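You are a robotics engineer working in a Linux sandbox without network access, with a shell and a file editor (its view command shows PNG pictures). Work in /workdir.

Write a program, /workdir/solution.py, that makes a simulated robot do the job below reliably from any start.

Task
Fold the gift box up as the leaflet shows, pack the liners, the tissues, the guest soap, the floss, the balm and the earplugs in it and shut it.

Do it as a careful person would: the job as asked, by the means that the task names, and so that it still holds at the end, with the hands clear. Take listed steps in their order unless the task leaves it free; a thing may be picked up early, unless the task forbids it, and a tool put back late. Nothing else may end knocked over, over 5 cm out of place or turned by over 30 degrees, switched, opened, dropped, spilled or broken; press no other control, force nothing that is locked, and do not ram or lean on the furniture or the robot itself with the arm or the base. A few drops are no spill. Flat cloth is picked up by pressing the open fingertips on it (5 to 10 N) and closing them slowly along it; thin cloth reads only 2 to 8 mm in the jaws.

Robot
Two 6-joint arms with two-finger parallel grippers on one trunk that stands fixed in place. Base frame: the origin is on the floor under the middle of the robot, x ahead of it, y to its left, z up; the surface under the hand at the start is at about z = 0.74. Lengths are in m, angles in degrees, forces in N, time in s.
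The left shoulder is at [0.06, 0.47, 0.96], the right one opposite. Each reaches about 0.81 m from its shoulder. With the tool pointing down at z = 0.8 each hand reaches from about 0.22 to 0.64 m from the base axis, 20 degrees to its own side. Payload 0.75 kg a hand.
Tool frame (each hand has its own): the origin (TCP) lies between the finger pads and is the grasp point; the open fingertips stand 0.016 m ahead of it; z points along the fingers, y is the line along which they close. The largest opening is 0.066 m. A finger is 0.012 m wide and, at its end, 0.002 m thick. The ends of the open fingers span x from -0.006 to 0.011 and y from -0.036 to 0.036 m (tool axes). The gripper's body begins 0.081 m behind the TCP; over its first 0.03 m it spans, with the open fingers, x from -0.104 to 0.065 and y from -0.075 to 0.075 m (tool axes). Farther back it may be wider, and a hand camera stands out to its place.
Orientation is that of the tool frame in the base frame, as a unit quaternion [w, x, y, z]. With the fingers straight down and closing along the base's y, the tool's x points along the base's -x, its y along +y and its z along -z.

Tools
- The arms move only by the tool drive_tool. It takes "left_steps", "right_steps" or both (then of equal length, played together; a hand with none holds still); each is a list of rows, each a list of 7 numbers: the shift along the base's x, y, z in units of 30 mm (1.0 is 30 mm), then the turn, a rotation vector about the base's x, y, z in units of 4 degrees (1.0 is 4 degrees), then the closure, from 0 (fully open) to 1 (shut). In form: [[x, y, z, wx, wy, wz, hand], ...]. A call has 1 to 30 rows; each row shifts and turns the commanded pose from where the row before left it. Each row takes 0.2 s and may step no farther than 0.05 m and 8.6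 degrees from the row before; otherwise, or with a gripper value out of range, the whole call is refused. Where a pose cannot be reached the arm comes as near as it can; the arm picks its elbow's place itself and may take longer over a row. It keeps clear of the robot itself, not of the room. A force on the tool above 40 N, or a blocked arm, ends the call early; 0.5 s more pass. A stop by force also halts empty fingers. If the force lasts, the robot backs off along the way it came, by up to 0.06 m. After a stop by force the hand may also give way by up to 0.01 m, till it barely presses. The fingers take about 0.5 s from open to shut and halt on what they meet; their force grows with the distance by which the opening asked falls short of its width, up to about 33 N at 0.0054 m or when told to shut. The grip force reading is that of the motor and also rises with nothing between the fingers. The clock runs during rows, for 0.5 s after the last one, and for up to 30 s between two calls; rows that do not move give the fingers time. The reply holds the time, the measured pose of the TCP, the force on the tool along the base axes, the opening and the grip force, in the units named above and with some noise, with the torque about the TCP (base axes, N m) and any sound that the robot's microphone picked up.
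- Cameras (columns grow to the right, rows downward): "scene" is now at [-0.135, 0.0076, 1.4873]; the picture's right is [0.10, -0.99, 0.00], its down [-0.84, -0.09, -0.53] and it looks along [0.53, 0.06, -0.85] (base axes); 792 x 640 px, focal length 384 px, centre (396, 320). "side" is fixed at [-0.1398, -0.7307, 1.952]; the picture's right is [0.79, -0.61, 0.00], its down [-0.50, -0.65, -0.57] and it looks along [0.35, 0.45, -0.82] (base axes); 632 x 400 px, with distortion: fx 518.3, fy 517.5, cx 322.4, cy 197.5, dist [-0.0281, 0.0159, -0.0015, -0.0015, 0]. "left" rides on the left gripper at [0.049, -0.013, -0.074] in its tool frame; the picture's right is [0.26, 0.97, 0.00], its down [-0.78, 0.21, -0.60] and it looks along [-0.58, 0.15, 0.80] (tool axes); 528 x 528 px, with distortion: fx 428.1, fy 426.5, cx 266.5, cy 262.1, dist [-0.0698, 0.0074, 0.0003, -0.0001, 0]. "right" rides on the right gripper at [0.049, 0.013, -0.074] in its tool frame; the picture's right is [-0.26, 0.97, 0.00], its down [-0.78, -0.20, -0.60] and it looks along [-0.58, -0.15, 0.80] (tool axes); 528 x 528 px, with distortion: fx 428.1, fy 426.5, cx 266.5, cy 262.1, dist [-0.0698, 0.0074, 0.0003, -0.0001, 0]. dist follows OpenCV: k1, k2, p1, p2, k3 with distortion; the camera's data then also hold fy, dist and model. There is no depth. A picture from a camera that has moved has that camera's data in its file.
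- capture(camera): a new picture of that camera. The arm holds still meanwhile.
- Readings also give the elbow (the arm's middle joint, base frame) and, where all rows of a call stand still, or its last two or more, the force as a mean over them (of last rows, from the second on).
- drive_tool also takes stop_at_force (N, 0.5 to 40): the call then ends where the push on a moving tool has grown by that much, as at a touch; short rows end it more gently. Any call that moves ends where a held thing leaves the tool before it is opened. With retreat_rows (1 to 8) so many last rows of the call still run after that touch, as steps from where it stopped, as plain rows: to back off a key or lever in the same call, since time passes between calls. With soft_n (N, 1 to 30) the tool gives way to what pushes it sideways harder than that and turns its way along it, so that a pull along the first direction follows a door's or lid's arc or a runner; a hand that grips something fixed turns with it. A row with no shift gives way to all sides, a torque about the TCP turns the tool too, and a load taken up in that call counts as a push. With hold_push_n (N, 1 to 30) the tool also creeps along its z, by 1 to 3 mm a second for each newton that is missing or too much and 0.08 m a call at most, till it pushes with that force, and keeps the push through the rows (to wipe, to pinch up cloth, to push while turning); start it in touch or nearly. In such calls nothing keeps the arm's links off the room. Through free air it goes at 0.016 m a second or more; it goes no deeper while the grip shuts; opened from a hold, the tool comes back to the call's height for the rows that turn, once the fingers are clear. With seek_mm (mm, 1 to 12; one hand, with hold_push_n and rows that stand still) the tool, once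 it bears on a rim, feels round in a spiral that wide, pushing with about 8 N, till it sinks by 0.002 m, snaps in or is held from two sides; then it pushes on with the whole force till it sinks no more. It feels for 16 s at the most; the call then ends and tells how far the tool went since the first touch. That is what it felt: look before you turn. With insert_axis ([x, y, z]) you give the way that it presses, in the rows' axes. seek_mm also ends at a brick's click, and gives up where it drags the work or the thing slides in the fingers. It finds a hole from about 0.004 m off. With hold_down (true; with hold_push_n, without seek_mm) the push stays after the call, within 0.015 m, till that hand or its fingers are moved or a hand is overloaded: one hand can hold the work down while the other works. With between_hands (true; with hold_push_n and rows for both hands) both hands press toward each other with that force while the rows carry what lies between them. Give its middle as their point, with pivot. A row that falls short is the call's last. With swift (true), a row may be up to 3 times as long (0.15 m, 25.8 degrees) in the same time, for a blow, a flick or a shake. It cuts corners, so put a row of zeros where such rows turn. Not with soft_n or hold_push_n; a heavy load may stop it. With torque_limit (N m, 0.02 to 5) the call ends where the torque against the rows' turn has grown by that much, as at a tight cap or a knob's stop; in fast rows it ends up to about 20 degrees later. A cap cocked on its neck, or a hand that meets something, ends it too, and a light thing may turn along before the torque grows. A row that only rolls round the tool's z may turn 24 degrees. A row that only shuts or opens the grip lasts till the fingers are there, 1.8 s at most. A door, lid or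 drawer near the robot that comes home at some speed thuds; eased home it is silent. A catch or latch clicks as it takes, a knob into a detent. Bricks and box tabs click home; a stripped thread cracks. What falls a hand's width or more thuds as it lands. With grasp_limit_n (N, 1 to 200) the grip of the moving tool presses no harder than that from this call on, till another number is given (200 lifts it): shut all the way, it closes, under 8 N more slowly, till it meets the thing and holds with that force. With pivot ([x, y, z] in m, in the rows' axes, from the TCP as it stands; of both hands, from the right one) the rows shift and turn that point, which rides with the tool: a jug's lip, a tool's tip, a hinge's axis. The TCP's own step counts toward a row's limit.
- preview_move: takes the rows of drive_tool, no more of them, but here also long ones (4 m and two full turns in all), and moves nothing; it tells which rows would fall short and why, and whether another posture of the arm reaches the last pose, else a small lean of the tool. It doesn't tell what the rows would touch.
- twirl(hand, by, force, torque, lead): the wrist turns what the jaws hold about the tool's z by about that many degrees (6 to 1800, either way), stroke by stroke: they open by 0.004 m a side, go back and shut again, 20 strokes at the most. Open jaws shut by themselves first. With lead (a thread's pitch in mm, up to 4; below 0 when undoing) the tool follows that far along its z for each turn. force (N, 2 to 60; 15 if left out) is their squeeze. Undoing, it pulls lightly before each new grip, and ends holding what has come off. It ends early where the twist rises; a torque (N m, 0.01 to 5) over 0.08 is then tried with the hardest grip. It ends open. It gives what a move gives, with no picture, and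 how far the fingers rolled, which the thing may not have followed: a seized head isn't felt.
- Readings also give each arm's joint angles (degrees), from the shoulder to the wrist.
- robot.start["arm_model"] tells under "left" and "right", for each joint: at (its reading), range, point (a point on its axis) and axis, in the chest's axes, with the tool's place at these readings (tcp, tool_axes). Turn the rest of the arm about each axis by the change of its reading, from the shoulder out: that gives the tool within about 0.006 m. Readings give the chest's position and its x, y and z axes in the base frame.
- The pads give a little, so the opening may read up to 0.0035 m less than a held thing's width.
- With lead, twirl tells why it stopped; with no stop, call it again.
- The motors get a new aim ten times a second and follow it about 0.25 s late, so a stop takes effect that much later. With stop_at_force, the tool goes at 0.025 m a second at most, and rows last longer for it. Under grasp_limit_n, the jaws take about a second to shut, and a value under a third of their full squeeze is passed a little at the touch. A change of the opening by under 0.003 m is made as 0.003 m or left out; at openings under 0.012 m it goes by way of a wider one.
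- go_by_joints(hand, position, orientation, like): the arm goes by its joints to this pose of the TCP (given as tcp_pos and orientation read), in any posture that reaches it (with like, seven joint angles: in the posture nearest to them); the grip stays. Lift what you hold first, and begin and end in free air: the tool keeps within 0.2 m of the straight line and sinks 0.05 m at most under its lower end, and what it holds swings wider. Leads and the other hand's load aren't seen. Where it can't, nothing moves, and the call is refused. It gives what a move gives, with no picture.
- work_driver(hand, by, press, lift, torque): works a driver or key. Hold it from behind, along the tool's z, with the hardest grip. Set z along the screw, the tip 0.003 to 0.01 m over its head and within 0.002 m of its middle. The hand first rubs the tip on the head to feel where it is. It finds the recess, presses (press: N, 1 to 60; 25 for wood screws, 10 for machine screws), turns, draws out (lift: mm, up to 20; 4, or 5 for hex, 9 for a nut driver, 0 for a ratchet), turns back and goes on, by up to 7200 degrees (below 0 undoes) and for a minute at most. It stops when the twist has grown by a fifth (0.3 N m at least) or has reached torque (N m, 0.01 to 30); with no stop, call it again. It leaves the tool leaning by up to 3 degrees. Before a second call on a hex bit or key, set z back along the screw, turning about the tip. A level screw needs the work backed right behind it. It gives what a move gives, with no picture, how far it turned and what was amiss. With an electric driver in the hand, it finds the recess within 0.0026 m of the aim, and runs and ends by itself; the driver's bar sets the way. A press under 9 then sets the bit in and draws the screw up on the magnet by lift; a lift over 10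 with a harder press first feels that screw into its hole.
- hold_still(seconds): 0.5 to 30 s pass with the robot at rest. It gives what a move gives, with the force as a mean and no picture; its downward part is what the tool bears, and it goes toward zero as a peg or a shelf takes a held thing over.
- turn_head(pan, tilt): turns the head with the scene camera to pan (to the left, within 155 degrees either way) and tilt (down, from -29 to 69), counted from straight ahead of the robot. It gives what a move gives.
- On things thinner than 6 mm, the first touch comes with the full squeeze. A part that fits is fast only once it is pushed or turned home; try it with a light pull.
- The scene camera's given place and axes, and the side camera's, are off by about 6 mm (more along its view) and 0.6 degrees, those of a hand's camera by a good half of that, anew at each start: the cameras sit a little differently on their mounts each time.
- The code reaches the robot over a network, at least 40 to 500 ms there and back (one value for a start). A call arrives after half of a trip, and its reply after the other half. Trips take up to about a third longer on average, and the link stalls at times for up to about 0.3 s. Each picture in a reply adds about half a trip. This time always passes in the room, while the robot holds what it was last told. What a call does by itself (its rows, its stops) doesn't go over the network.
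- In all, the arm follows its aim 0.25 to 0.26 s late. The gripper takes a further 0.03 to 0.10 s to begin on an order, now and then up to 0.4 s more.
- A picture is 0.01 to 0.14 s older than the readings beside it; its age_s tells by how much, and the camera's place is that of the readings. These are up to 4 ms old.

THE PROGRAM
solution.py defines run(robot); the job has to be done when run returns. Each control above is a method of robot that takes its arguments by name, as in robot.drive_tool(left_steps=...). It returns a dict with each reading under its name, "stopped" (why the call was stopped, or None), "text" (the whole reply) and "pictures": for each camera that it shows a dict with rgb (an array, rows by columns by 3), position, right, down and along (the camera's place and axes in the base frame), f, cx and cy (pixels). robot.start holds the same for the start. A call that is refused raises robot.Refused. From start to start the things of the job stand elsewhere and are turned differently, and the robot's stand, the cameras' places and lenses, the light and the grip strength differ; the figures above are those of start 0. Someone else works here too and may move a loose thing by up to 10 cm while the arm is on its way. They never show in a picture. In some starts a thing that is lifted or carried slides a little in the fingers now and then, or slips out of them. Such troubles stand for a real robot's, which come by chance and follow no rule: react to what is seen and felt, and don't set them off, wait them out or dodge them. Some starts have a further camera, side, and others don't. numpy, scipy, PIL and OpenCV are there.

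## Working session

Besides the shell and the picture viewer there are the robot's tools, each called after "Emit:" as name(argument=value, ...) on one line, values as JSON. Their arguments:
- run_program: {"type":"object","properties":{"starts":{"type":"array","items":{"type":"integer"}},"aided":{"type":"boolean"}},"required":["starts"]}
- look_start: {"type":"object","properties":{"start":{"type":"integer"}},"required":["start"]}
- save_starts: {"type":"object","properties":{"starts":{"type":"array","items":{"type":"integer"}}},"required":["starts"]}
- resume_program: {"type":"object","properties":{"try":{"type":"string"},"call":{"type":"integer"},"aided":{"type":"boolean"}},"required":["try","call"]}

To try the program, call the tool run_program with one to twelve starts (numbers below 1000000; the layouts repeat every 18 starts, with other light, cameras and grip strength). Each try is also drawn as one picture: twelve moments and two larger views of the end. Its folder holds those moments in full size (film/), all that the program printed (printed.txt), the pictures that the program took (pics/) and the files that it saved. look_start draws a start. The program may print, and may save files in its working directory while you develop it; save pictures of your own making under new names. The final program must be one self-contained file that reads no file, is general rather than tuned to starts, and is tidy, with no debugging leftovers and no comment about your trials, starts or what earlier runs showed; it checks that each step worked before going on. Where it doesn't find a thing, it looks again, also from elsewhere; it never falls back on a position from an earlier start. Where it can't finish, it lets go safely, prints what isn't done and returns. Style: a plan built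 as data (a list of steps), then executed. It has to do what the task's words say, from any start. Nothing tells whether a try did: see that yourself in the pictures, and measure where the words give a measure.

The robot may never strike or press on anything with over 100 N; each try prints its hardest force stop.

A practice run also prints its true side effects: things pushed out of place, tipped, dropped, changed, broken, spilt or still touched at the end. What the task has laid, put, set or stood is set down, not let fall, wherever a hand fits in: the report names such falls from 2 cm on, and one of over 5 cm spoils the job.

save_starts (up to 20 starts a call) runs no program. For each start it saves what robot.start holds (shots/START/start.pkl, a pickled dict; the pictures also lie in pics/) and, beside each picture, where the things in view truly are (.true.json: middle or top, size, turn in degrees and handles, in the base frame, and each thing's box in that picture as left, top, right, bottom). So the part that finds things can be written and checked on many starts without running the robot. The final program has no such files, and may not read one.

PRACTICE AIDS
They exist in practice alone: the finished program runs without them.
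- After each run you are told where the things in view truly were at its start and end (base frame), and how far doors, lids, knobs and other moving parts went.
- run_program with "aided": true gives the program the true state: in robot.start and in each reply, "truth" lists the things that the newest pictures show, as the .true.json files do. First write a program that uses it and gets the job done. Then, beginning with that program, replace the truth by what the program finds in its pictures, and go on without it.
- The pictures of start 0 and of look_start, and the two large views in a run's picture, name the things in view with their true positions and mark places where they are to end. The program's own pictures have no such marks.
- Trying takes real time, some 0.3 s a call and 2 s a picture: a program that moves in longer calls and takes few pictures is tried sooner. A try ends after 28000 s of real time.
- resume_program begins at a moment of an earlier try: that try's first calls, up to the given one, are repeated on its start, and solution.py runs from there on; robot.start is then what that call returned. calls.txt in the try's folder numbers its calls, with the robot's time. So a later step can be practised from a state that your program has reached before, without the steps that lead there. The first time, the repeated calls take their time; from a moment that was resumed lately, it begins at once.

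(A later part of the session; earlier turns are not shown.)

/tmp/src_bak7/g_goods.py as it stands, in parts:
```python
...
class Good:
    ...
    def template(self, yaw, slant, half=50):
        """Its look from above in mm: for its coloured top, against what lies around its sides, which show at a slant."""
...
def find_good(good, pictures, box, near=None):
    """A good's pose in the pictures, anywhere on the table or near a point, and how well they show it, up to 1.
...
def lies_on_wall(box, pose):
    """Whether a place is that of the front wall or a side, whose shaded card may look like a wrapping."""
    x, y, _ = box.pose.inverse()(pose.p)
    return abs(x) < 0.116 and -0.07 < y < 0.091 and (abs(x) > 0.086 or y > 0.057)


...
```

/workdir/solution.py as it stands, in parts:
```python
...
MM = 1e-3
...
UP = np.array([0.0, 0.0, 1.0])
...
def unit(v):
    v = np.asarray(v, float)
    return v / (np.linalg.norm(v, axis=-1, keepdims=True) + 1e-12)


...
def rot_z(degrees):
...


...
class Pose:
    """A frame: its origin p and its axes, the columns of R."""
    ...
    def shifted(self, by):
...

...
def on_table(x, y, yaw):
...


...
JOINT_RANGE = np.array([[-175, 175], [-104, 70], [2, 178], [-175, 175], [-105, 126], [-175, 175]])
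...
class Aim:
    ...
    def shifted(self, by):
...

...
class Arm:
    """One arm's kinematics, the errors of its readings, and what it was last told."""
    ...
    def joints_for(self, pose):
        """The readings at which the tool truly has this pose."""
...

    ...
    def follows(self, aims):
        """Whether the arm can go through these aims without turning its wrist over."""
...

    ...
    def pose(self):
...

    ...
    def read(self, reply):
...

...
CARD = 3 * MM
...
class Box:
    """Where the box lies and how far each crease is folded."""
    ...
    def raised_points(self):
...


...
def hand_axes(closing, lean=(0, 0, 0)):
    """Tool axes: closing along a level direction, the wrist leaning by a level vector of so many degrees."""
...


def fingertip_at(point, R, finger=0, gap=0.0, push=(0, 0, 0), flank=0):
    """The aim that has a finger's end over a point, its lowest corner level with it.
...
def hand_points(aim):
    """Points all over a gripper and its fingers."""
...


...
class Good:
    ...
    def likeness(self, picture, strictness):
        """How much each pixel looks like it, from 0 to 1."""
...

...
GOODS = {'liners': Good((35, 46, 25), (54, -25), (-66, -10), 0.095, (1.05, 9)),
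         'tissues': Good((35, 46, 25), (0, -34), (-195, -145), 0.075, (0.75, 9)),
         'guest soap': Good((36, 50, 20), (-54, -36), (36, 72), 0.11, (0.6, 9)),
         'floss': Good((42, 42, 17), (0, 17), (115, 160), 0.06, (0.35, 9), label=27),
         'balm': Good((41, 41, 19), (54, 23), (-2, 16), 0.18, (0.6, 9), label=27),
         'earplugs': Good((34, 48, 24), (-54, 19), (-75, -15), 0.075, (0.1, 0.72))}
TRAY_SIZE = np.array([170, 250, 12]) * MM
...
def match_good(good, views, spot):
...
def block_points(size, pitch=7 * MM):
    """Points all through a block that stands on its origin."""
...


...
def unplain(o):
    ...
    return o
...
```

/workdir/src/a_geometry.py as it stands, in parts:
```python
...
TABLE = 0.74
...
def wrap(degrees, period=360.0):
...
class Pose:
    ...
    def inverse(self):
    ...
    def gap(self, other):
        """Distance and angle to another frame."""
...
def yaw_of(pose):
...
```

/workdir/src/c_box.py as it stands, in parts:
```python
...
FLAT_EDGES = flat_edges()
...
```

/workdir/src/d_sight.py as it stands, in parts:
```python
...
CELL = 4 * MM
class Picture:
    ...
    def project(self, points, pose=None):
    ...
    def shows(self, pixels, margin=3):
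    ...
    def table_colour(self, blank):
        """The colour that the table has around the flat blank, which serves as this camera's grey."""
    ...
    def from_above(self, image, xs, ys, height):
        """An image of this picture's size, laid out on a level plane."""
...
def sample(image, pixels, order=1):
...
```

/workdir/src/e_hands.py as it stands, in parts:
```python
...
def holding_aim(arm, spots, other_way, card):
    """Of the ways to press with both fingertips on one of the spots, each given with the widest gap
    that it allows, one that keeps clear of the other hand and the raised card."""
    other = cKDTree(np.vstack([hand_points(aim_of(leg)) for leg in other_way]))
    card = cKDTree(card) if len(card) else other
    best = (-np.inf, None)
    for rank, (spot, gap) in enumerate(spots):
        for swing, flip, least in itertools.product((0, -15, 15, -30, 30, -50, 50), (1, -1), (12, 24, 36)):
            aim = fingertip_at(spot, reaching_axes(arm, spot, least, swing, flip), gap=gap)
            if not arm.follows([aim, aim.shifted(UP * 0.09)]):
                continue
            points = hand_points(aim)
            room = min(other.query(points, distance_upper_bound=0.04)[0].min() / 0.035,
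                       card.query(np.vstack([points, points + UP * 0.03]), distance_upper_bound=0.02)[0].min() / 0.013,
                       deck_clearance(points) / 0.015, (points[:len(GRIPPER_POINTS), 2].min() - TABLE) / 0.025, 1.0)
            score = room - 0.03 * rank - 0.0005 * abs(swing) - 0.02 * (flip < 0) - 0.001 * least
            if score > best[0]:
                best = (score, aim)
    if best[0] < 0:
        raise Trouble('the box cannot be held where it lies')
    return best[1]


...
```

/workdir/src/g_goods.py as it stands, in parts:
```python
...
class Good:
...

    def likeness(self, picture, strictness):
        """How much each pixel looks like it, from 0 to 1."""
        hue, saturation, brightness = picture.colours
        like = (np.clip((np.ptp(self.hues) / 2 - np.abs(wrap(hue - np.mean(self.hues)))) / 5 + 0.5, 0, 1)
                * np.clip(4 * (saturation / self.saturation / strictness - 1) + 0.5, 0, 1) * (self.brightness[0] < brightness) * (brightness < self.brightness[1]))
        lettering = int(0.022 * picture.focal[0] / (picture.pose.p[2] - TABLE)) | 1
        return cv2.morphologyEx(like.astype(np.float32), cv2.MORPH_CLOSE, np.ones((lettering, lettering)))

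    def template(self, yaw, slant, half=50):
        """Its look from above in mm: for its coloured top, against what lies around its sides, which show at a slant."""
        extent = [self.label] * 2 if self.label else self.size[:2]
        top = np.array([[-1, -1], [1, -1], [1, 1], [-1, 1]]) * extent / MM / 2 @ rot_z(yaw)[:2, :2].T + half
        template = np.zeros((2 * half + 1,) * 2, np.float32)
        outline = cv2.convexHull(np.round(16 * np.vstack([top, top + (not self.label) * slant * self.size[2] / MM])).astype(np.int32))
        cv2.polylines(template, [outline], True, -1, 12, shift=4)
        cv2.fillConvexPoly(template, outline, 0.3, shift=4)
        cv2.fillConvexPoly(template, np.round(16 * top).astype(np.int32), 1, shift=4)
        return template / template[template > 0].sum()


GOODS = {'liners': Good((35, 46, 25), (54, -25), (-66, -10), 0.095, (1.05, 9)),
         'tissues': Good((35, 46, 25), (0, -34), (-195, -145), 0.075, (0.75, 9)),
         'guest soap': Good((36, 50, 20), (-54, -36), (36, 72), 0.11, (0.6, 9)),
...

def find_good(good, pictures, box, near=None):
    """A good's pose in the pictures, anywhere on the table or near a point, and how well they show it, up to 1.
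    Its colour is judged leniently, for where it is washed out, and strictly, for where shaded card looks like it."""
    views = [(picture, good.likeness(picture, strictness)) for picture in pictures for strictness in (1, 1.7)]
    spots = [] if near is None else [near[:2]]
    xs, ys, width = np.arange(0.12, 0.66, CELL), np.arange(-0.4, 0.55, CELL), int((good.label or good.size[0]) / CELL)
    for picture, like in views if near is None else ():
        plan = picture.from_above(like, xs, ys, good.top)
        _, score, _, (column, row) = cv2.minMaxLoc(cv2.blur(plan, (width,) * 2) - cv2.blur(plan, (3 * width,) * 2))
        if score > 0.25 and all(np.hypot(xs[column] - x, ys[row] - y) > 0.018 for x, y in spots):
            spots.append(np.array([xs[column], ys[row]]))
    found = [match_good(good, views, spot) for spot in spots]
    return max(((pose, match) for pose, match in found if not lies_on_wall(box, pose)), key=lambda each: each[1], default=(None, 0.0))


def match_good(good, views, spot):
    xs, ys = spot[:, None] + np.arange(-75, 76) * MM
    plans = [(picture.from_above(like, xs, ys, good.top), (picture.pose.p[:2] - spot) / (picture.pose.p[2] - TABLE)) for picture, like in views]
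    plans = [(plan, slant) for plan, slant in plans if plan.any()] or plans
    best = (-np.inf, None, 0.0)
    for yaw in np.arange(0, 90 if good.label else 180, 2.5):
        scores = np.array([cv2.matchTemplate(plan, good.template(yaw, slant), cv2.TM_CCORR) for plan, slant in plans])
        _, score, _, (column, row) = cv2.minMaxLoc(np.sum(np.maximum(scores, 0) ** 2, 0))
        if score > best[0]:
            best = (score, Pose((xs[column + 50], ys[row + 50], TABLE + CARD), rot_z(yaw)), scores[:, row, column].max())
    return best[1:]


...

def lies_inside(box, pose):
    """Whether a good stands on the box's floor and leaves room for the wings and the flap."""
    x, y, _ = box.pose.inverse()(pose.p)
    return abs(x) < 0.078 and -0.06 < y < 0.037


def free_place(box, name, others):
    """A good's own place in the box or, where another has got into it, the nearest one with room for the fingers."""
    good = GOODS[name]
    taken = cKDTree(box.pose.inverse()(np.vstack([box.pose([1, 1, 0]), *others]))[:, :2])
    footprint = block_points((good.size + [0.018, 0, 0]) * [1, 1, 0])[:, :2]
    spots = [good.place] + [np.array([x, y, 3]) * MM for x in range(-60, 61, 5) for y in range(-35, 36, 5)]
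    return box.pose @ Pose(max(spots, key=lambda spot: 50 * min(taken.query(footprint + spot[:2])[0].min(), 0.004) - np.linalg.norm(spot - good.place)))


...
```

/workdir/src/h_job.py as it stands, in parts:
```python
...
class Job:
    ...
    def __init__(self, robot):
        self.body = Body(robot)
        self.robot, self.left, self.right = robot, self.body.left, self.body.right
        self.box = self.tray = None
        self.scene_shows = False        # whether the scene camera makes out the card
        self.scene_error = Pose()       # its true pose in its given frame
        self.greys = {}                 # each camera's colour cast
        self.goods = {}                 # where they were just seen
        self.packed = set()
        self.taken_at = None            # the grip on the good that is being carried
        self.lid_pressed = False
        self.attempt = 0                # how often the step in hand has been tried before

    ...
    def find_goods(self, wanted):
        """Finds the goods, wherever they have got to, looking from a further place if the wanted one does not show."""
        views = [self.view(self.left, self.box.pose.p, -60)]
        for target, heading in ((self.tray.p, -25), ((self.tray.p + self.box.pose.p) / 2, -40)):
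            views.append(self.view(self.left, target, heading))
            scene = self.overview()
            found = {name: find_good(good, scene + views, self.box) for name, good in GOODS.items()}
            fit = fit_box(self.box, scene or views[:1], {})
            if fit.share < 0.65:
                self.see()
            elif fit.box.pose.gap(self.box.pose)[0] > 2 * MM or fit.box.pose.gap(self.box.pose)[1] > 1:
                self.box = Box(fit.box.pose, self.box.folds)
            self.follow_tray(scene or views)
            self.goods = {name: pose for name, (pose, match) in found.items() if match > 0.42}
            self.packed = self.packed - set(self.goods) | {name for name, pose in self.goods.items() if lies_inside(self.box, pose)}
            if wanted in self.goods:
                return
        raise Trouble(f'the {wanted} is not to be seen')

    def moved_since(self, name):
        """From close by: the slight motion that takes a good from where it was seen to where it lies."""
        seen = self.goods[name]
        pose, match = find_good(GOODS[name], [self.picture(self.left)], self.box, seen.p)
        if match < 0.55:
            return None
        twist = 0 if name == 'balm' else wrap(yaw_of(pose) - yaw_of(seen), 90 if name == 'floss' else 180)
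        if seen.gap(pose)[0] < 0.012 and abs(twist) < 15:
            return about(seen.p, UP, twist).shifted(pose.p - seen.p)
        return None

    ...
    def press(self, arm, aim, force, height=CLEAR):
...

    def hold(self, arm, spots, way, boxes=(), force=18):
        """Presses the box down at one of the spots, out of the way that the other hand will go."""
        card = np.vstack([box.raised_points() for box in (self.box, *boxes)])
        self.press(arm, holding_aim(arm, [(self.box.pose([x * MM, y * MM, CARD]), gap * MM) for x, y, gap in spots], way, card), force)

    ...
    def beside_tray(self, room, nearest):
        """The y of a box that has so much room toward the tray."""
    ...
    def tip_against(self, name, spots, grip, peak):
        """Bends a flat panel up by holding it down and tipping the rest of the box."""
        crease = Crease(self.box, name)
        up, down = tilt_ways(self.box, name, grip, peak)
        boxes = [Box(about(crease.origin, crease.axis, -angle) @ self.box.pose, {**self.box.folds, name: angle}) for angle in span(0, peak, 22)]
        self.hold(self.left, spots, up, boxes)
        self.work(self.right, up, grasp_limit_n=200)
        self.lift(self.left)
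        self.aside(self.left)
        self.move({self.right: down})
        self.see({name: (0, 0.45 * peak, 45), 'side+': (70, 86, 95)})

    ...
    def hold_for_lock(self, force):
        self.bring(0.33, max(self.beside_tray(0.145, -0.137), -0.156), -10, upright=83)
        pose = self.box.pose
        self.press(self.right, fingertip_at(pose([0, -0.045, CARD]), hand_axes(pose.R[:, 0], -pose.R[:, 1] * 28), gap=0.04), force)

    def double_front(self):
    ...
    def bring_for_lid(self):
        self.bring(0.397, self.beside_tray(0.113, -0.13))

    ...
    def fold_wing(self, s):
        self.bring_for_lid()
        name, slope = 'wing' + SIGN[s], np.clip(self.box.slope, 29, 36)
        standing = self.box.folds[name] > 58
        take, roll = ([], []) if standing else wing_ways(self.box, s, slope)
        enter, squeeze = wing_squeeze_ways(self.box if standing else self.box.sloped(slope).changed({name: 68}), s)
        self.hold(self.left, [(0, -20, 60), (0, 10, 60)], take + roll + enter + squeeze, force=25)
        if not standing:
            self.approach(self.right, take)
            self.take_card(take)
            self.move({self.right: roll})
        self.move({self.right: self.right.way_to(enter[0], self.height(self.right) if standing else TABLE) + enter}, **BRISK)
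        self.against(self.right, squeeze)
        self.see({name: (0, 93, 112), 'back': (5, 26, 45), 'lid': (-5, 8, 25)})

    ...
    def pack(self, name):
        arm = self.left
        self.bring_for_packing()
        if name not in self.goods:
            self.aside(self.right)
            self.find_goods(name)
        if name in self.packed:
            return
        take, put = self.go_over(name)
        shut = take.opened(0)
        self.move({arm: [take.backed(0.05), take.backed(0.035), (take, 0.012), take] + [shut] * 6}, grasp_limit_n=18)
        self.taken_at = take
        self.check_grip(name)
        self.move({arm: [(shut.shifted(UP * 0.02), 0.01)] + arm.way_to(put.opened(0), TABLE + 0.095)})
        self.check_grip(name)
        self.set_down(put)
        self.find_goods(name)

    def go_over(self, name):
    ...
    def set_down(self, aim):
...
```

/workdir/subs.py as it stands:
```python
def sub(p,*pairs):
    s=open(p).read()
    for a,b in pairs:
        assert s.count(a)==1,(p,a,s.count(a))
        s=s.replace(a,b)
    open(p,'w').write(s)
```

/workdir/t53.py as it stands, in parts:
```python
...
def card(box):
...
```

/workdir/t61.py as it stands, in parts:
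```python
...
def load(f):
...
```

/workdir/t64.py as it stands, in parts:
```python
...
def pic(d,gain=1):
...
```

View /workdir/v/a.png

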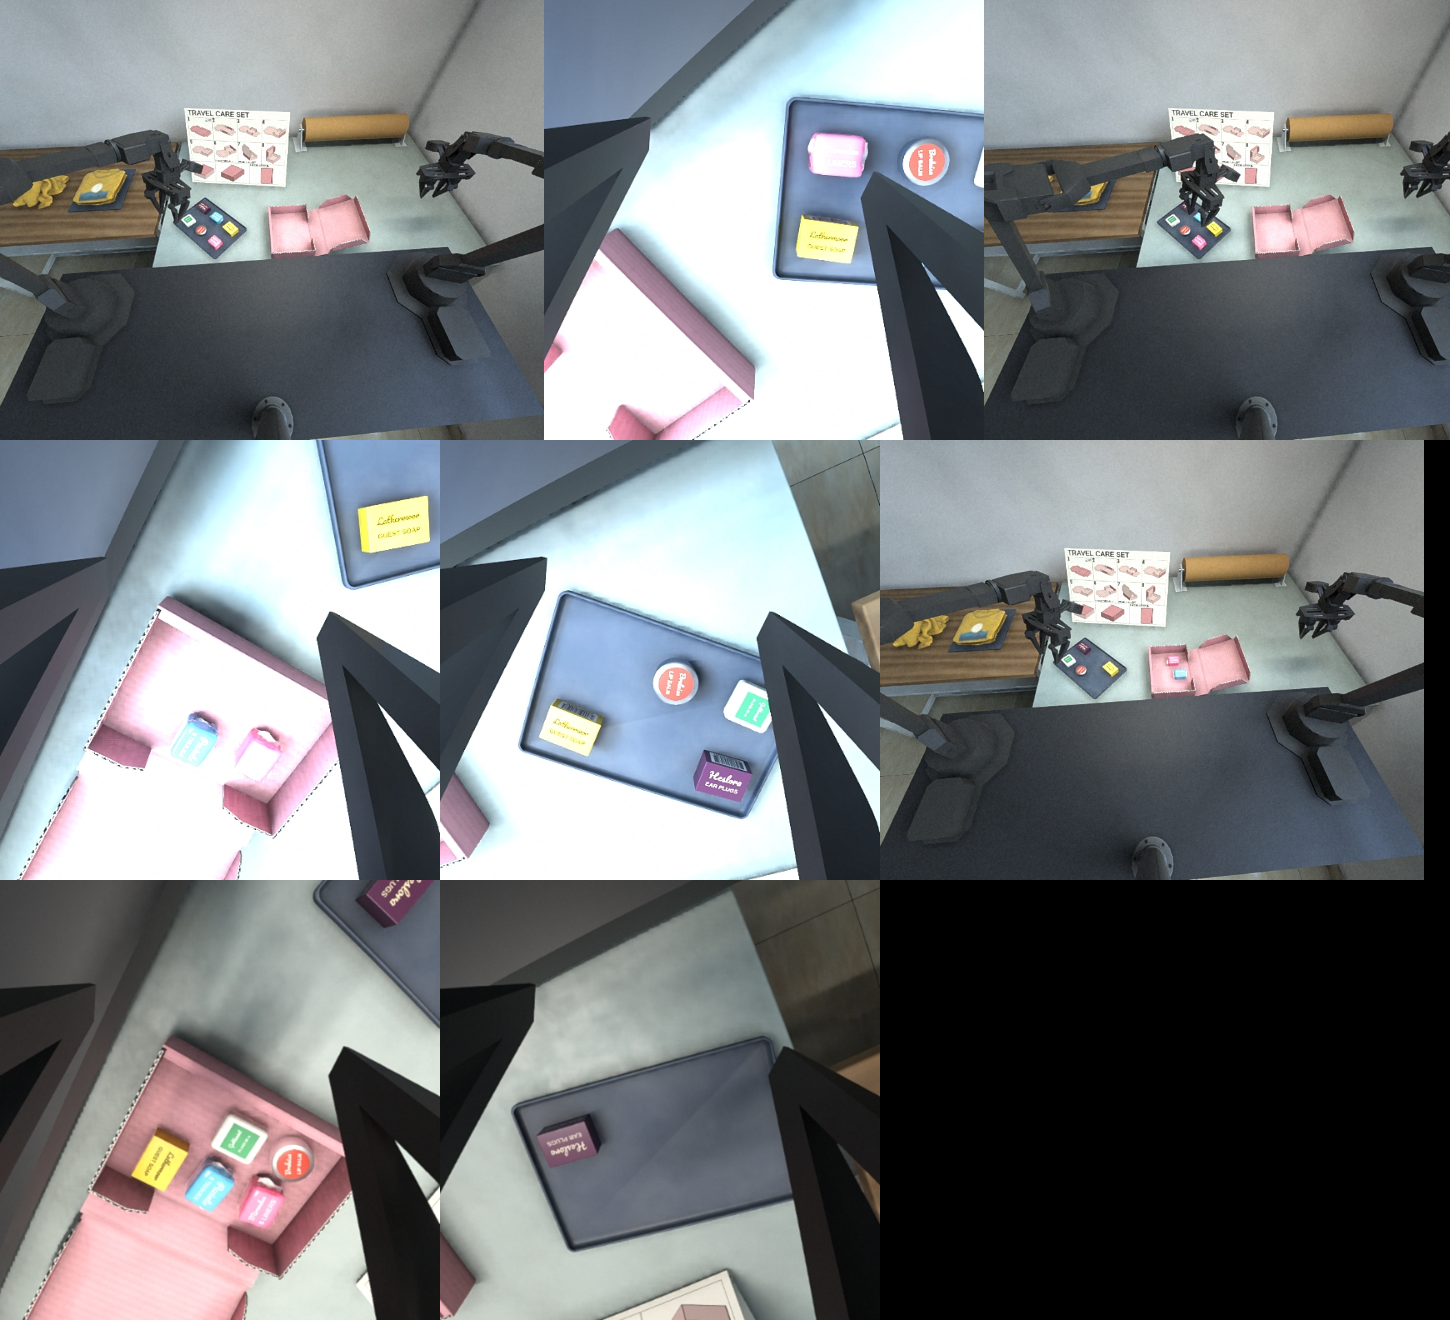

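```bash
cd /workdir; cat > t71.py <<'E'
import glob,sys
exec(open('solution.py').read())
def state(path):
    S = unplain(pickle.load(open(path, 'rb'))); arms={}
    for k in ('left','right'):
        a=Arm(k); a.__dict__.update(S['arms'][k]); arms[k]=a
    return S,arms
def axes(arm, point, swing, flip, slack):
    inward = rot_z(swing) @ unit((arm.shoulder - point) * [1, 1, 0])
    for lean in np.arange(12, 50.0, 1.5):
        R = hand_axes(flip * np.cross(inward, UP), inward * lean)
        if arm.slack(fingertip_at(point, R).pose) > slack: break
    return R
S,arms=state('runs/121_start135/s14.state'); L=arms['left']
for X,Y in ((.397,-.155),(.397,-.142),(.397,-.13),(.397,-.115),(.405,-.138)):
    box=Box(on_table(X,Y,0),S['job']['box'].folds); card=cKDTree(box.raised_points())
    for slack in (.02,.01):
      row=[]
      for x,y,g,swing,flip in itertools.product((0,-15,-30),(20,10,0),(60,),(-15,-30),(1,-1)):
        spot=box.pose([x*MM,y*MM,CARD]); aim=fingertip_at(spot,axes(L,spot,swing,flip,slack),gap=g*MM)
        if not L.follows([aim,aim.shifted(UP*.09)]): continue
        P=hand_points(aim)
        row.append((round(card.query(np.vstack([P,P+UP*.03]))[0].min()/MM),x,y,swing,flip,round(np.degrees(np.arccos(-aim.pose.R[2,2]))),round(L.joints_for(aim.pose)[5])))
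      print(X,Y,slack,sorted(row,reverse=True)[:4])
print(JOINT_RANGE[5])
import json
out={}
for d in sorted(glob.glob('shots/*')):
    n=int(d.split('/')[1])
    for f in glob.glob(d+'/**/*.true.json',recursive=True):
        T=json.load(open(f)); T=T if isinstance(T,list) else T.get('things',T)
        for t in T:
            if isinstance(t,dict) and t.get('name')=='goods tray':
                out[n%18]=round((Pose((*t['centre'][:2],0),rot_z(t['yaw']))(block_points(TRAY_SIZE,1))[:,1].min())/MM)
print(sorted(out.items()))
E
python3 t71.py 2>&1 | cut -c1-250; grep -n "YIELD =\|^FINGERTIP\|^DECK" src/*.py
```

```text
0.397 -0.155 0.02 [(4, -15, 10, -15, -1, 31, 154), (3, 0, 10, -15, 1, 36, -30), (3, -30, 20, -15, 1, 28, -25), (3, -30, 10, -15, -1, 30, 154)]
0.397 -0.155 0.01 []
0.397 -0.142 0.02 [(6, -15, 10, -30, 1, 34, -52), (6, -30, 10, -30, -1, 30, 132), (5, -30, 20, -15, 1, 24, -22), (5, -30, 20, -30, 1, 28, -46)]
0.397 -0.142 0.01 []
0.397 -0.13 0.02 [(14, -15, 0, -30, -1, 31, 131), (13, -30, 0, -30, -1, 28, 134), (12, -30, 10, -30, -1, 25, 136), (10, -15, 0, -15, -1, 27, 156)]
0.397 -0.13 0.01 []
0.397 -0.115 0.02 [(19, -15, 0, -30, -1, 27, 135), (17, 0, 0, -30, -1, 30, 132), (15, -15, 10, -30, -1, 24, 137), (15, -30, 20, -30, 1, 19, -39)]
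0.397 -0.115 0.01 []
0.405 -0.138 0.02 [(6, -15, 10, -30, 1, 34, -52), (6, -30, 20, -30, 1, 28, -46), (6, -30, 10, -30, -1, 30, 132), (5, -15, 20, -30, 1, 30, -47)]
0.405 -0.138 0.01 []
[-175  175]
[(0, 45), (1, 51), (2, -10), (3, -8), (4, 96), (5, 176), (6, 89), (7, 4), (8, 119), (9, -35), (10, 4), (11, 35), (12, 92), (13, 21), (14, 9), (15, 105), (16, 84), (17, -32)]
src/a_geometry.py:18:DECK_FRONT, DECK_TOP = 0.18, 0.833      # the plate on which the arms stand
src/b_arms.py:11:YIELD = np.array([0.37, 0.22, 0.12, 0.65, 0.5, 1.0])       # degrees per N m that the hand exerts
src/b_arms.py:13:FINGERTIP = np.array([2.6, 33.1, 16.5]) * MM               # middle of an open finger's end
```

```bash
cd /workdir; sed -n 1,75p src/d_sight.py; cat > t73.py <<'E'
exec(open('t64.py').read().split("if __name__")[0])
import sys
for f,n in [('121_start109/see_368','tissues'),('121_start109/see_354','tissues'),('121_start109/see_368','liners'),('121_start22/see_374','earplugs'),('121_start22/see_376','earplugs'),('121_start119/see_353','liners'),('121_start109/see_324','liners')]:
    try: r=pickle.load(open('runs/%s.pkl'%f,'rb'))
    except Exception as e: print(e); continue
    t=unplain(r['goods'])[n]; g=GOODS[n]
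    for d in r['pics']:
        p=pic(d); h,s,b=p.colours
        xs,ys=t.p[:2,None]+np.arange(-12,13,2)*MM
        vals=[p.from_above(c.astype(np.float32),xs,ys,g.top) for c in (h,s,b,p.glare.astype(np.float32))]
        sc=[match_good(g,[(p,g.likeness(p,k))],t.p[:2]) for k in (1,1.7)]
        print(f,n,d['arm'],np.round(d['grey'],2).tolist(),'hue',np.percentile(vals[0],[20,50,80]).round().tolist(),'sat',np.percentile(vals[1],[20,50,80]).astype(float).round(3).tolist(),'br',np.percentile(vals[2],[20,50,80]).astype(float).round(2).tolist(),'glare %.2f'%vals[3].mean(),['%.2f d%.0f'%(m,q.gap(t)[0]/MM) for q,m in sc])
E
python3 t73.py 2>&1 | cut -c1-250; ls runs/121_start109/see_3[2-6]*; ls runs/121_start119/see_4[0-6]*
```

```text
# ------------------------------------------------------------------- sight

CELL = 4 * MM


class Picture:
    """A camera's picture with its lens and its pose."""

    def __init__(self, data, grey=(1, 1, 1)):
        self.rgb, self.grey = np.asarray(data['rgb'])[..., :3].astype(np.float32), np.array(grey, np.float32)
        self.height, self.width = self.rgb.shape[:2]
        self.focal = np.array([data['f'], data.get('fy', data['f'])], float)
        self.centre = np.array([data['cx'], data['cy']], float)
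        self.dist = np.array(data.get('dist', np.zeros(5)), float)
        axes = np.transpose([data['right'], data['down'], data['along']])
        self.given = self.believed = self.pose = Pose(data['position'], Rotation.from_matrix(axes).as_matrix())
        self.arm = self.joints = None
        soft = gaussian_filter(self.rgb, (0.6, 0.6, 0))
        self.bright = soft.max(2)
        self.red = 300 * (soft[..., 0] - soft[..., 1]) / (soft.sum(2) + 60)
        shade = self.bright / np.percentile(self.bright, 85)
        dark = cv2.morphologyEx(((shade < 0.25) | (shade < 0.45) & (self.red < 27)).astype(np.uint8), cv2.MORPH_OPEN, np.ones((5, 5)))
        self.blind = cv2.dilate(dark, np.ones((5, 5), np.uint8))
        self.glare = ((soft[..., 0] > 246) & (soft[..., 1] > 222)).astype(np.uint8)     # too bright to show the card's colour

    def project(self, points, pose=None):
        pose = pose or self.pose
        q = (np.asarray(points) - pose.p) @ pose.R
        depth = np.maximum(q[..., 2], 1e-3)
        x, y = np.clip(q[..., 0] / depth, -1.6, 1.6), np.clip(q[..., 1] / depth, -1.6, 1.6)
        k1, k2, p1, p2, k3 = self.dist
        r2 = x * x + y * y
        scale = 1 + r2 * (k1 + r2 * (k2 + r2 * k3))
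        bent = np.stack([x * scale + 2 * p1 * x * y + p2 * (r2 + 2 * x * x),
                         y * scale + p1 * (r2 + 2 * y * y) + 2 * p2 * x * y], -1)
        return bent * self.focal + self.centre

    def on_plane(self, pixels, height):
        """Where the pixels' rays meet a level plane."""
        matrix = np.array([[self.focal[0], 0, self.centre[0]], [0, self.focal[1], self.centre[1]], [0, 0, 1]])
        flat = cv2.undistortPoints(np.asarray(pixels, float).reshape(-1, 1, 2), matrix, self.dist).reshape(-1, 2)
        rays = np.c_[flat, np.ones(len(flat))] @ self.pose.R.T
        return self.pose.p + rays * ((height - self.pose.p[2]) / np.minimum(rays[:, 2:], -1e-3))

    def shows(self, pixels, margin=3):
        return np.all((pixels > margin) & (pixels < [self.width - 1 - margin, self.height - 1 - margin]), -1)

    def card_masks(self):
        """Pixels of the card's colour, and dark ones (the robot), behind which anything may be."""
        level = np.percentile(self.bright, 85)
        dark = cv2.morphologyEx((self.bright < 0.42 * level).astype(np.uint8), cv2.MORPH_OPEN, np.ones((5, 5)))
        red, green, blue = np.moveaxis(gaussian_filter(self.rgb, (1, 1, 0)), 2, 0)
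        card = (self.red > 9) & (blue - green > -0.55 * (red - green)) & (dark == 0)
        return card, dark > 0

    def table_colour(self, blank):
        """The colour that the table has around the flat blank, which serves as this camera's grey."""
        pixels = self.project(blank(FLAT_EDGES[0] + 0.015 * FLAT_EDGES[1]))
        columns, rows = pixels[self.shows(pixels) & (sample(self.blind, pixels, 0) == 0)].astype(int).T
        colour = np.median(self.rgb[rows, columns], 0)
        return colour / colour.mean()

    def colours(self):
        """Each pixel's hue, its saturation, and its brightness beside the table's."""
        red, green, blue = np.moveaxis(gaussian_filter(self.rgb, (0.6, 0.6, 0)) / self.grey, 2, 0)
        chroma = (red - green / 2 - blue / 2 + 0.866j * (green - blue)) / (red + green + blue + 30)
        return np.angle(chroma, deg=True), np.abs(chroma), self.bright / min(np.percentile(self.bright, 75), 236)

    def from_above(self, image, xs, ys, height):
        """An image of this picture's size, laid out on a level plane."""
        pixels = self.project(np.stack([*np.meshgrid(xs, ys), np.full((len(ys), len(xs)), height)], -1))
        return (sample(image, pixels) * self.shows(pixels)).astype(np.float32)

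121_start109/see_368 tissues left [1.0, 1.0, 1.0] hue [-179.0, 73.0, 180.0] sat [0.01, 0.048, 0.064] br [1.07, 1.08, 1.08] glare 0.18 ['0.31 d6', '0.07 d6']
121_start109/see_368 tissues left [1.0, 1.0, 1.0] hue [-0.0, 0.0, 0.0] sat [0.0, 0.0, 0.0] br [0.0, 0.0, 0.0] glare 0.00 ['0.00 d35', '0.00 d35']
121_start109/see_368 tissues None [0.9700000286102295, 1.0299999713897705, 1.0] hue [-172.0, -170.0, -165.0] sat [0.038, 0.062, 0.071] br [1.42, 1.44, 1.45] glare 0.00 ['0.41 d6', '0.03 d9']
121_start109/see_354 tissues left [1.0, 1.0, 1.0] hue [-180.0, -13.0, 180.0] sat [0.011, 0.041, 0.058] br [1.07, 1.08, 1.08] glare 0.20 ['0.20 d7', '0.05 d7']
121_start109/see_354 tissues left [1.0, 1.0, 1.0] hue [-0.0, 0.0, 0.0] sat [0.0, 0.0, 0.0] br [0.0, 0.0, 0.0] glare 0.00 ['0.00 d35', '0.00 d35']
121_start109/see_354 tissues None [0.9700000286102295, 1.0299999713897705, 1.0] hue [-172.0, -170.0, -164.0] sat [0.039, 0.061, 0.07] br [1.42, 1.43, 1.45] glare 0.00 ['0.39 d5', '0.03 d7']
121_start109/see_368 liners left [1.0, 1.0, 1.0] hue [-8.0, -1.0, 2.0] sat [0.001, 0.001, 0.001] br [1.08, 1.08, 1.08] glare 1.00 ['0.10 d19', '0.00 d15']
121_start109/see_368 liners left [1.0, 1.0, 1.0] hue [-0.0, 0.0, 0.0] sat [0.0, 0.0, 0.0] br [0.0, 0.0, 0.0] glare 0.00 ['0.00 d31', '0.00 d35']
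121_start109/see_368 liners None [0.9700000286102295, 1.0299999713897705, 1.0] hue [-39.0, -36.0, -33.0] sat [0.05, 0.064, 0.076] br [1.41, 1.43, 1.44] glare 0.34 ['0.58 d11', '0.26 d16']
121_start22/see_374 earplugs left [1.0199999809265137, 1.0, 0.9800000190734863] hue [-40.0, 0.0, 0.0] sat [0.0, 0.055, 0.13] br [0.0, 0.47, 0.63] glare 0.00 ['0.54 d10', '0.29 d8']
121_start22/see_374 earplugs left [1.0199999809265137, 1.0, 0.9800000190734863] hue [-36.0, -26.0, -4.0] sat [0.04, 0.055, 0.07] br [0.78, 0.86, 1.13] glare 0.00 ['0.26 d2', '0.00 d35']
121_start22/see_376 earplugs left [1.0199999809265137, 1.0, 0.9800000190734863] hue [-42.0, -22.0, 26.0] sat [0.036, 0.057, 0.074] br [0.54, 0.75, 1.08] glare 0.06 ['0.45 d2', '0.17 d11']
121_start119/see_353 liners left [0.9800000190734863, 1.0199999809265137, 0.9900000095367432] hue [-20.0, -18.0, -18.0] sat [0.115, 0.244, 0.253] br [0.91, 0.95, 1.02] glare 0.00 ['0.34 d10', '0.29 d10']
121_start109/see_324 liners left [1.0, 1.0, 1.0] hue [-8.0, -0.0, 5.0] sat [0.001, 0.001, 0.001] br [1.08, 1.08, 1.08] glare 0.99 ['0.02 d9', '0.00 d13']
runs/121_start109/see_322.pkl
runs/121_start109/see_324.pkl
runs/121_start109/see_332.pkl
runs/121_start109/see_334.pkl
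runs/121_start109/see_343.pkl
runs/121_start109/see_345.pkl
runs/121_start109/see_354.pkl
runs/121_start109/see_356.pkl
runs/121_start109/see_361.pkl
runs/121_start109/see_363.pkl
runs/121_start109/see_368.pkl
runs/121_start119/see_404.pkl
runs/121_start119/see_406.pkl
runs/121_start119/see_415.pkl
runs/121_start119/see_417.pkl
runs/121_start119/see_422.pkl
runs/121_start119/see_424.pkl
runs/121_start119/see_431.pkl
runs/121_start119/see_442.pkl
runs/121_start119/see_448.pkl
runs/121_start119/see_450.pkl
runs/121_start119/see_459.pkl
runs/121_start119/see_461.pkl
runs/121_start119/see_466.pkl
runs/121_start119/see_469.pkl
```

```bash
cd /workdir; cat > /tmp/e.py <<'E'
from subs import sub
sub('src/d_sight.py',
('''        pixels = self.project(blank(FLAT_EDGES[0] + 0.015 * FLAT_EDGES[1]))
        columns, rows = pixels[self.shows(pixels) & (sample(self.blind, pixels, 0) == 0)].astype(int).T
        colour = np.median(self.rgb[rows, columns], 0)
''','''        pixels = self.project(blank(np.vstack([FLAT_EDGES[0] + margin * FLAT_EDGES[1] for margin in (0.015, 0.03)])))
        columns, rows = pixels[self.shows(pixels) & (sample(self.blind, pixels, 0) == 0)].astype(int).T
        colours = self.rgb[rows, columns]
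        if np.median(colours.max(1)) > 250:     # overexposed, it shows its colour only where it is shaded
            colours = self.rgb[(self.bright > 190) & (self.bright < 248) & (self.red < 0)]
        colour = np.median(colours, 0) if len(colours) else np.ones(3)
'''))
s=open('src/g_goods.py').read()
a=s.index('    def likeness('); b=s.index('    def template(')
s=s[:a]+'''    def likeness(self, picture, strictness):
        """How much each pixel looks like it, from 0 to 1. A strictness under 1 allows for highlights and glare."""
        hue, saturation, brightness = picture.colours
        like = (np.clip((np.ptp(self.hues) / 2 - np.abs(wrap(hue - np.mean(self.hues)))) / 5 + 0.5, 0, 1)
                * np.clip(4 * (saturation / self.saturation / strictness - 1) + 0.5, 0, 1))
        if strictness >= 1:
            like = like * (self.brightness[0] < brightness) * (brightness < self.brightness[1])
        elif not self.label:
            like = np.maximum(like * (brightness > 0.25), picture.glare)
        lettering = int(0.022 * picture.focal[0] / (picture.pose.p[2] - TABLE)) | 1
        return cv2.morphologyEx(like.astype(np.float32), cv2.MORPH_CLOSE, np.ones((lettering, lettering)))

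'''+s[b:]
a=s.index('def find_good('); b=s.index('def match_good(')
s=s[:a]+'''def find_good(good, pictures, box, expected):
    """A good's pose, anywhere on the table, and how well the pictures show it; it counts for more where it is expected.
    Its colour is judged leniently, for where it is pale, and strictly, for where shaded card looks like it."""
    views = [(picture, good.likeness(picture, strictness)) for picture in pictures for strictness in (1, 1.7)]
    spots = [] if expected is None else [expected[:2]]
    xs, ys, width = np.arange(0.12, 0.66, CELL), np.arange(-0.4, 0.55, CELL), int((good.label or good.size[0]) / CELL)
    for picture, like in views:
        plan = picture.from_above(like, xs, ys, good.top)
        _, score, _, (column, row) = cv2.minMaxLoc(cv2.blur(plan, (width,) * 2) - cv2.blur(plan, (3 * width,) * 2))
        if score > 0.25 and all(np.hypot(xs[column] - x, ys[row] - y) > 0.018 for x, y in spots):
            spots.append(np.array([xs[column], ys[row]]))
    found = [match_good(good, views, spot) for spot in spots]
    found = [(pose, match + 0.15 * (expected is not None and np.linalg.norm((pose.p - expected)[:2]) < 0.02))
             for pose, match in found if not lies_on_wall(box, pose)]
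    return max(found, key=lambda each: each[1], default=(None, 0.0))


def find_close(good, picture, spot):
    """A good's pose in a picture from close above a spot, and how well that shows it."""
    found = [match_good(good, [(picture, good.likeness(picture, level)) for level in levels], spot[:2]) for levels in ((1, 1.7), (0.5,))]
    return found[0] if found[0][1] > min(0.8, found[1][1]) else found[1]


'''+s[b:]
open('src/g_goods.py','w').write(s)
sub('src/g_goods.py',
('''def lies_inside(box, pose):
    """Whether a good stands on the box's floor and leaves room for the wings and the flap."""
    x, y, _ = box.pose.inverse()(pose.p)
    return abs(x) < 0.078 and -0.06 < y < 0.037''','''def lies_inside(box, pose):
    """Whether a good stands on the box's floor and leaves room for the wings and the flap."""
    x, y, _ = box.pose.inverse()(pose.p)
    return abs(x) < 0.08 and -0.064 < y < 0.045'''),
("for y in range(-35, 36, 5)]","for y in range(-35, 31, 5)]"),
("(-195, -145), 0.075","(-195, -145), 0.065"))
sub('src/h_job.py',
("        self.packed = set()\n","        self.expected = {}              # where each was last seen or set down\n        self.packed = set()\n"),
("find_good(good, scene + views, self.box)","find_good(good, scene + views, self.box, self.expected.get(name))"),
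("            self.packed = self.packed - set","            self.expected.update({name: pose.p for name, pose in self.goods.items()})\n            self.packed = self.packed - set"),
("find_good(GOODS[name], [self.picture(self.left)], self.box, seen.p)\n        if match < 0.55:\n            return None\n","find_close(GOODS[name], self.picture(self.left), seen.p)\n"),
("        if seen.gap(pose)[0] < 0.012 and abs(twist) < 15:","        if match > 0.55 and seen.gap(pose)[0] < 0.016 and abs(twist) < 15:"),
("        self.set_down(put)\n","        self.set_down(put)\n        self.expected[name] = put.pose.p\n"),
('''    def hold(self, arm, spots, way, boxes=(), force=18):''','''    def hold(self, arm, spots, way, obstacles=(), force=18):'''),
("np.vstack([box.raised_points() for box in (self.box, *boxes)])","np.vstack([self.box.raised_points(), *obstacles])"),
("self.hold(self.left, spots, up, boxes)","self.hold(self.left, spots, up, [box.raised_points() for box in boxes])"),
("self.beside_tray(0.113, -0.13)","self.beside_tray(0.098, -0.122)"),
("        self.hold(self.left, [(0, -20, 60), (0, 10, 60)], take + roll + enter + squeeze, force=25)",
 "        spots = [(-15, 0, 60), (-28, 10, 60), (0, 10, 60), (-28, 0, 60), (-28, 20, 60)]\n        self.hold(self.left, spots, take + roll + enter + squeeze, [self.tray(block_points(TRAY_SIZE * [1, 1, 2], 0.012))], force=25)"),
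('''        pose = self.box.pose
        self.press(self.left, fingertip_at(pose([0, 0.045, 0.054]), hand_axes(pose.R[:, 0], -pose.R[:, 0] * 20), gap=0.05), 6 + 3 * self.attempt)
''','''        """Presses where the lid meets the front wall, whose top keeps the fingers from pushing the lid too far."""
        pose = self.box.pose
        aim = fingertip_at(pose([0, 0.067, 0.054]), hand_axes(pose.R[:, 0], pose.R[:, 1] * 8), gap=0.05)
        self.press(self.left, aim, 6 + 3 * self.attempt)
'''))
E
python3 /tmp/e.py; sed -i 's/score = room - 0.03 \* rank/score = room - 0.03 * rank/' src/e_hands.py
cat > t74.py <<'E'
exec(open('t64.py').read().split("if __name__")[0])
import sys
for run in sys.argv[1:]:
    fs=[(f,pickle.load(open(f,'rb'))) for f in sorted(glob.glob(f'runs/{run}/see_*.pkl'))]
    grey=None
    if '109' in run:
        r=[r for f,r in fs if r['kind']=='box'][0]; p=[pic(d) for d in r['pics'] if d['arm']=='left'][0]; grey=p.table_colour(unplain(r['fit']).pose); print('grey',grey.round(3).tolist())
    def P(d):
        if grey is not None and d['arm']=='left': d=dict(d,grey=grey)
        return pic(d)
    last={}; k=0
    for f,r in fs:
        if r['kind']=='goods' and k<6:
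            k+=1; T=unplain(r['goods']); box=unplain(r['true']); pics=[P(d) for d in r['pics']]
            if len([d for d in r['pics'] if d['arm'] is None])>1: continue
            out=[]
            for n,g in GOODS.items():
                if n not in T: continue
                pose,m=find_good(g,pics,box,T[n].p+[.004,.004,0] if k>1 else None)
                d=pose.gap(T[n])[0]/MM if pose else -1
                if m<.7 or d>4: out.append('%s %.2f d%.0f'%(n[:4],m,d))
            print(run,f[-7:-4],*out,flush=True)
        if r['kind']=='hover':
            n=r['name']; t=unplain(r['goods'])[n]; pose,m=find_close(GOODS[n],P(r['pics'][0]),t.p+[.005,-.005,0])
            print(run,f[-7:-4],'  hover',n,'%.2f d%.0f a%.0f'%(m,pose.gap(t)[0]/MM,wrap(yaw_of(pose)-yaw_of(t),90)),flush=True)
E
(python3 t74.py 121_start109 > /tmp/o1 2>&1 & python3 t74.py 121_start22 > /tmp/o2 2>&1 & python3 t74.py 121_start119 > /tmp/o3 2>&1 & python3 t74.py 117_start19 117_start28 > /tmp/o4 2>&1 & wait); cat /tmp/o[1-4] | cut -c1-150
```

```text
grey [0.8920000195503235, 1.0269999504089355, 1.0809999704360962]
121_start109 324   hover liners 0.84 d1 a-0
121_start109 334   hover liners 0.85 d1 a2
121_start109 343 line 0.75 d11 tiss 1.03 d4
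121_start109 345   hover tissues 0.85 d2 a-3
121_start109 354 line 0.69 d13 tiss 0.71 d5
121_start109 356   hover tissues 0.00 d36 a1
121_start109 361 line 0.73 d11 tiss 0.73 d5
121_start109 363   hover tissues 0.60 d16 a21
121_start109 368 line 0.72 d14
121_start109 370   hover tissues 0.00 d36 a1
121_start109 388   hover tissues 0.00 d36 a1
121_start109 395   hover tissues 0.00 d36 a1
121_start109 402   hover tissues 0.61 d32 a1
121_start109 420   hover tissues 0.00 d36 a1
121_start109 427   hover tissues 0.00 d36 a1
121_start109 434   hover tissues 0.00 d36 a1
121_start22 323 earp 0.61 d4
121_start22 325   hover liners 0.88 d2 a-2
121_start22 334 earp 0.74 d8
121_start22 336   hover tissues 0.73 d1 a4
121_start22 344 tiss 0.87 d4 earp 0.68 d8
121_start22 346   hover guest soap 0.93 d2 a2
121_start22 354 tiss 0.88 d4 earp 0.74 d8
121_start22 356   hover floss 0.96 d2 a0
121_start22 364 earp 0.66 d9
121_start22 366   hover balm 0.82 d2 a35
121_start22 374 tiss 0.88 d4 earp 0.69 d5
121_start22 376   hover earplugs 0.93 d1 a1
121_start22 382   hover earplugs 0.91 d1 a-2
121_start22 398   hover earplugs 0.92 d1 a1
121_start119 351
121_start119 353   hover liners 0.87 d1 a-0
121_start119 358
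121_start119 360   hover liners 0.87 d1 a-0
121_start119 370
121_start119 372   hover tissues 0.74 d1 a6
121_start119 381
121_start119 383   hover guest soap 0.92 d1 a1
121_start119 393
121_start119 395   hover floss 0.96 d1 a-0
121_start119 404
121_start119 406   hover balm 0.82 d2 a20
121_start119 417   hover balm 0.21 d14 a-20
121_start119 424   hover balm 0.21 d15 a-15
121_start119 450   hover balm 0.65 d2 a-42
121_start119 461   hover balm 0.42 d4 a-17
121_start119 469   hover balm 0.18 d28 a-37
117_start19 355
117_start19 357   hover liners 0.82 d1 a4
117_start19 366
117_start19 368   hover tissues 0.87 d2 a3
117_start19 377
117_start19 379   hover guest soap 0.94 d1 a2
117_start19 389
117_start19 391   hover floss 0.94 d2 a-1
117_start19 400
117_start19 402   hover balm 0.82 d2 a-1
117_start19 411
117_start19 413   hover earplugs 0.94 d2 a-0
117_start28 324
117_start28 326   hover liners 0.80 d1 a4
117_start28 335
117_start28 337   hover tissues 0.79 d1 a7
117_start28 346
117_start28 348   hover guest soap 0.95 d2 a0
117_start28 357
117_start28 359   hover floss 0.98 d2 a1
117_start28 368
117_start28 370   hover balm 0.81 d3 a-31
117_start28 379
117_start28 381   hover earplugs 0.90 d2 a2
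```

```bash
cd /workdir; cat off.py | head -70; for n in 4 9 17 2; do python3 off.py $n 13 > /tmp/o$n 2>&1 & done; wait; for n in 4 9 17 2; do cut -c1-170 /tmp/o$n; done
```

```text
# offline harness: runs the plan on a robot that does just what it is told
import glob,json
exec(''.join(open(f).read() for f in sorted(glob.glob('/workdir/src/[a-x]*_*.py'))))
log=lambda *a: print(*a,flush=True)
def truth(i):
    T={}
    for f in glob.glob(f'/workdir/shots/{i}/pics/*.true.json'):
        for t in json.load(open(f))['things']: T[t['name']]=t
    return T
class FakeBody(Body):
    def __init__(s):
        s.arms={n:Arm(n) for n in('left','right')}; s.left,s.right=s.arms.values(); s.clicks=0; s.rows=0; s.calls=0
        for a in s.arms.values(): s.send_to(a,Pose((.33,.42*a.side,1.02),DOWN))
    def send_to(s,a,pose): a.joints=a.inverse(pose); a.told=pose; a.sure=True; s.start_afresh(a)
    def play(s,stages,options):
        rows={a:[] for a in stages[0]}; n=0
        for st in stages:
            q0={a:a.joints for a in st}; n+=s.add_rows(rows,st)
            for a in st:
                a.joints=a.joints_for(a.aim.pose); a.gap=max(a.aim.gap,.036)
                if np.abs(a.joints-q0[a]).max()>35: log('   JUMP',a.name,q0[a],a.joints)
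        s.rows+=n; s.calls+=(n+29)//30; s.clicks+=options.get('grasp_limit_n')==8 and 2
        return []
class FakeRobot: Refused=KeyError; n=0
class FakeJob(Watching,Job):
    def __init__(s,i):
        s.body=FakeBody(); s.left,s.right=s.body.left,s.body.right; s.robot=FakeRobot(); s.T=T=truth(i)
        s.box=Box(on_table(*T['gift box']['centre'][:2],T['gift box']['yaw']+180)); t=T.get('goods tray') or dict(centre=[.464,.219],yaw=-113)
        s.tray=on_table(*t['centre'][:2],t['yaw']); s.goods={}; s.real={n:good_from_truth(T[n]) for n in GOODS}
    greys={}; scene_shows=True; lid_pressed=False; packed=set(); taken_at=None; attempt=0
    def picture(s,arm=None): return None
    def follow_tray(s,p): pass
    def make_out(s,p,e): return Fit(s.box.changed({k:v[1] for k,v in e.items()}),1,1)
    def set_down(s,aim): Job.set_down(s,aim); s.real[s.wanted]=s.box.pose@Pose(GOODS[s.wanted].place)
    def find_goods(s,wanted):
        s.view(s.left,s.box.pose.p,-60); s.view(s.left,s.tray.p,-25)
        s.goods=dict(s.real); s.packed={n for n,p in s.goods.items() if lies_inside(s.box,p)}
    def moved_since(s,n): s.wanted=n; return Pose()
    def save(s,n): pass
    def check_grip(s,n): pass
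    def recover(s): return True
if __name__=='__main__':
    for i in map(int,sys.argv[1].split(',')):
        j=FakeJob(i); log('######## layout',i)
        for k,step in list(enumerate(make_plan()))[1:]:
            r=j.body.rows; t=time.time(); j.check=k>=int(sys.argv[2]) if len(sys.argv)>2 else True
            ok=carry_out(j,step)
            if j.check: log('==',k,step.words,'ok' if ok else 'FAILED',j.body.rows-r,'rows %.1fs'%(time.time()-t))
        log('rows',j.body.rows,'calls',j.body.calls,'time',j.body.rows*.2+j.body.calls*.9)
######## layout 4
== 13 bend the back wall up ok 284 rows 0.9s
== 14 fold the far wing in ok 284 rows 1.6s
== 15 fold the near wing in ok 235 rows 1.5s
== 16 fold the flap in ok 168 rows 0.5s
Traceback (most recent call last):
  File "/workdir/off.py", line 47, in <module>
    ok=carry_out(j,step)
  File "<string>", line 2052, in carry_out
  File "<string>", line 1918, in pack
AttributeError: 'FakeJob' object has no attribute 'expected'
######## layout 9
== 13 bend the back wall up ok 284 rows 0.9s
== 14 fold the far wing in ok 284 rows 1.7s
== 15 fold the near wing in ok 235 rows 1.4s
== 16 fold the flap in ok 168 rows 0.5s
Traceback (most recent call last):
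  File "/workdir/off.py", line 47, in <module>
    ok=carry_out(j,step)
  File "<string>", line 2052, in carry_out
  File "<string>", line 1918, in pack
AttributeError: 'FakeJob' object has no attribute 'expected'
######## layout 17
== 13 bend the back wall up ok 284 rows 0.9s
== 14 fold the far wing in ok 284 rows 1.6s
== 15 fold the near wing in ok 235 rows 1.5s
== 16 fold the flap in ok 168 rows 0.4s
Traceback (most recent call last):
  File "/workdir/off.py", line 47, in <module>
    ok=carry_out(j,step)
  File "<string>", line 2052, in carry_out
  File "<string>", line 1918, in pack
AttributeError: 'FakeJob' object has no attribute 'expected'
######## layout 2
== 13 bend the back wall up ok 285 rows 0.9s
== 14 fold the far wing in ok 284 rows 1.6s
== 15 fold the near wing in ok 235 rows 1.6s
== 16 fold the flap in ok 168 rows 0.5s
Traceback (most recent call last):
  File "/workdir/off.py", line 47, in <module>
    ok=carry_out(j,step)
  File "<string>", line 2052, in carry_out
  File "<string>", line 1918, in pack
AttributeError: 'FakeJob' object has no attribute 'expected'
```

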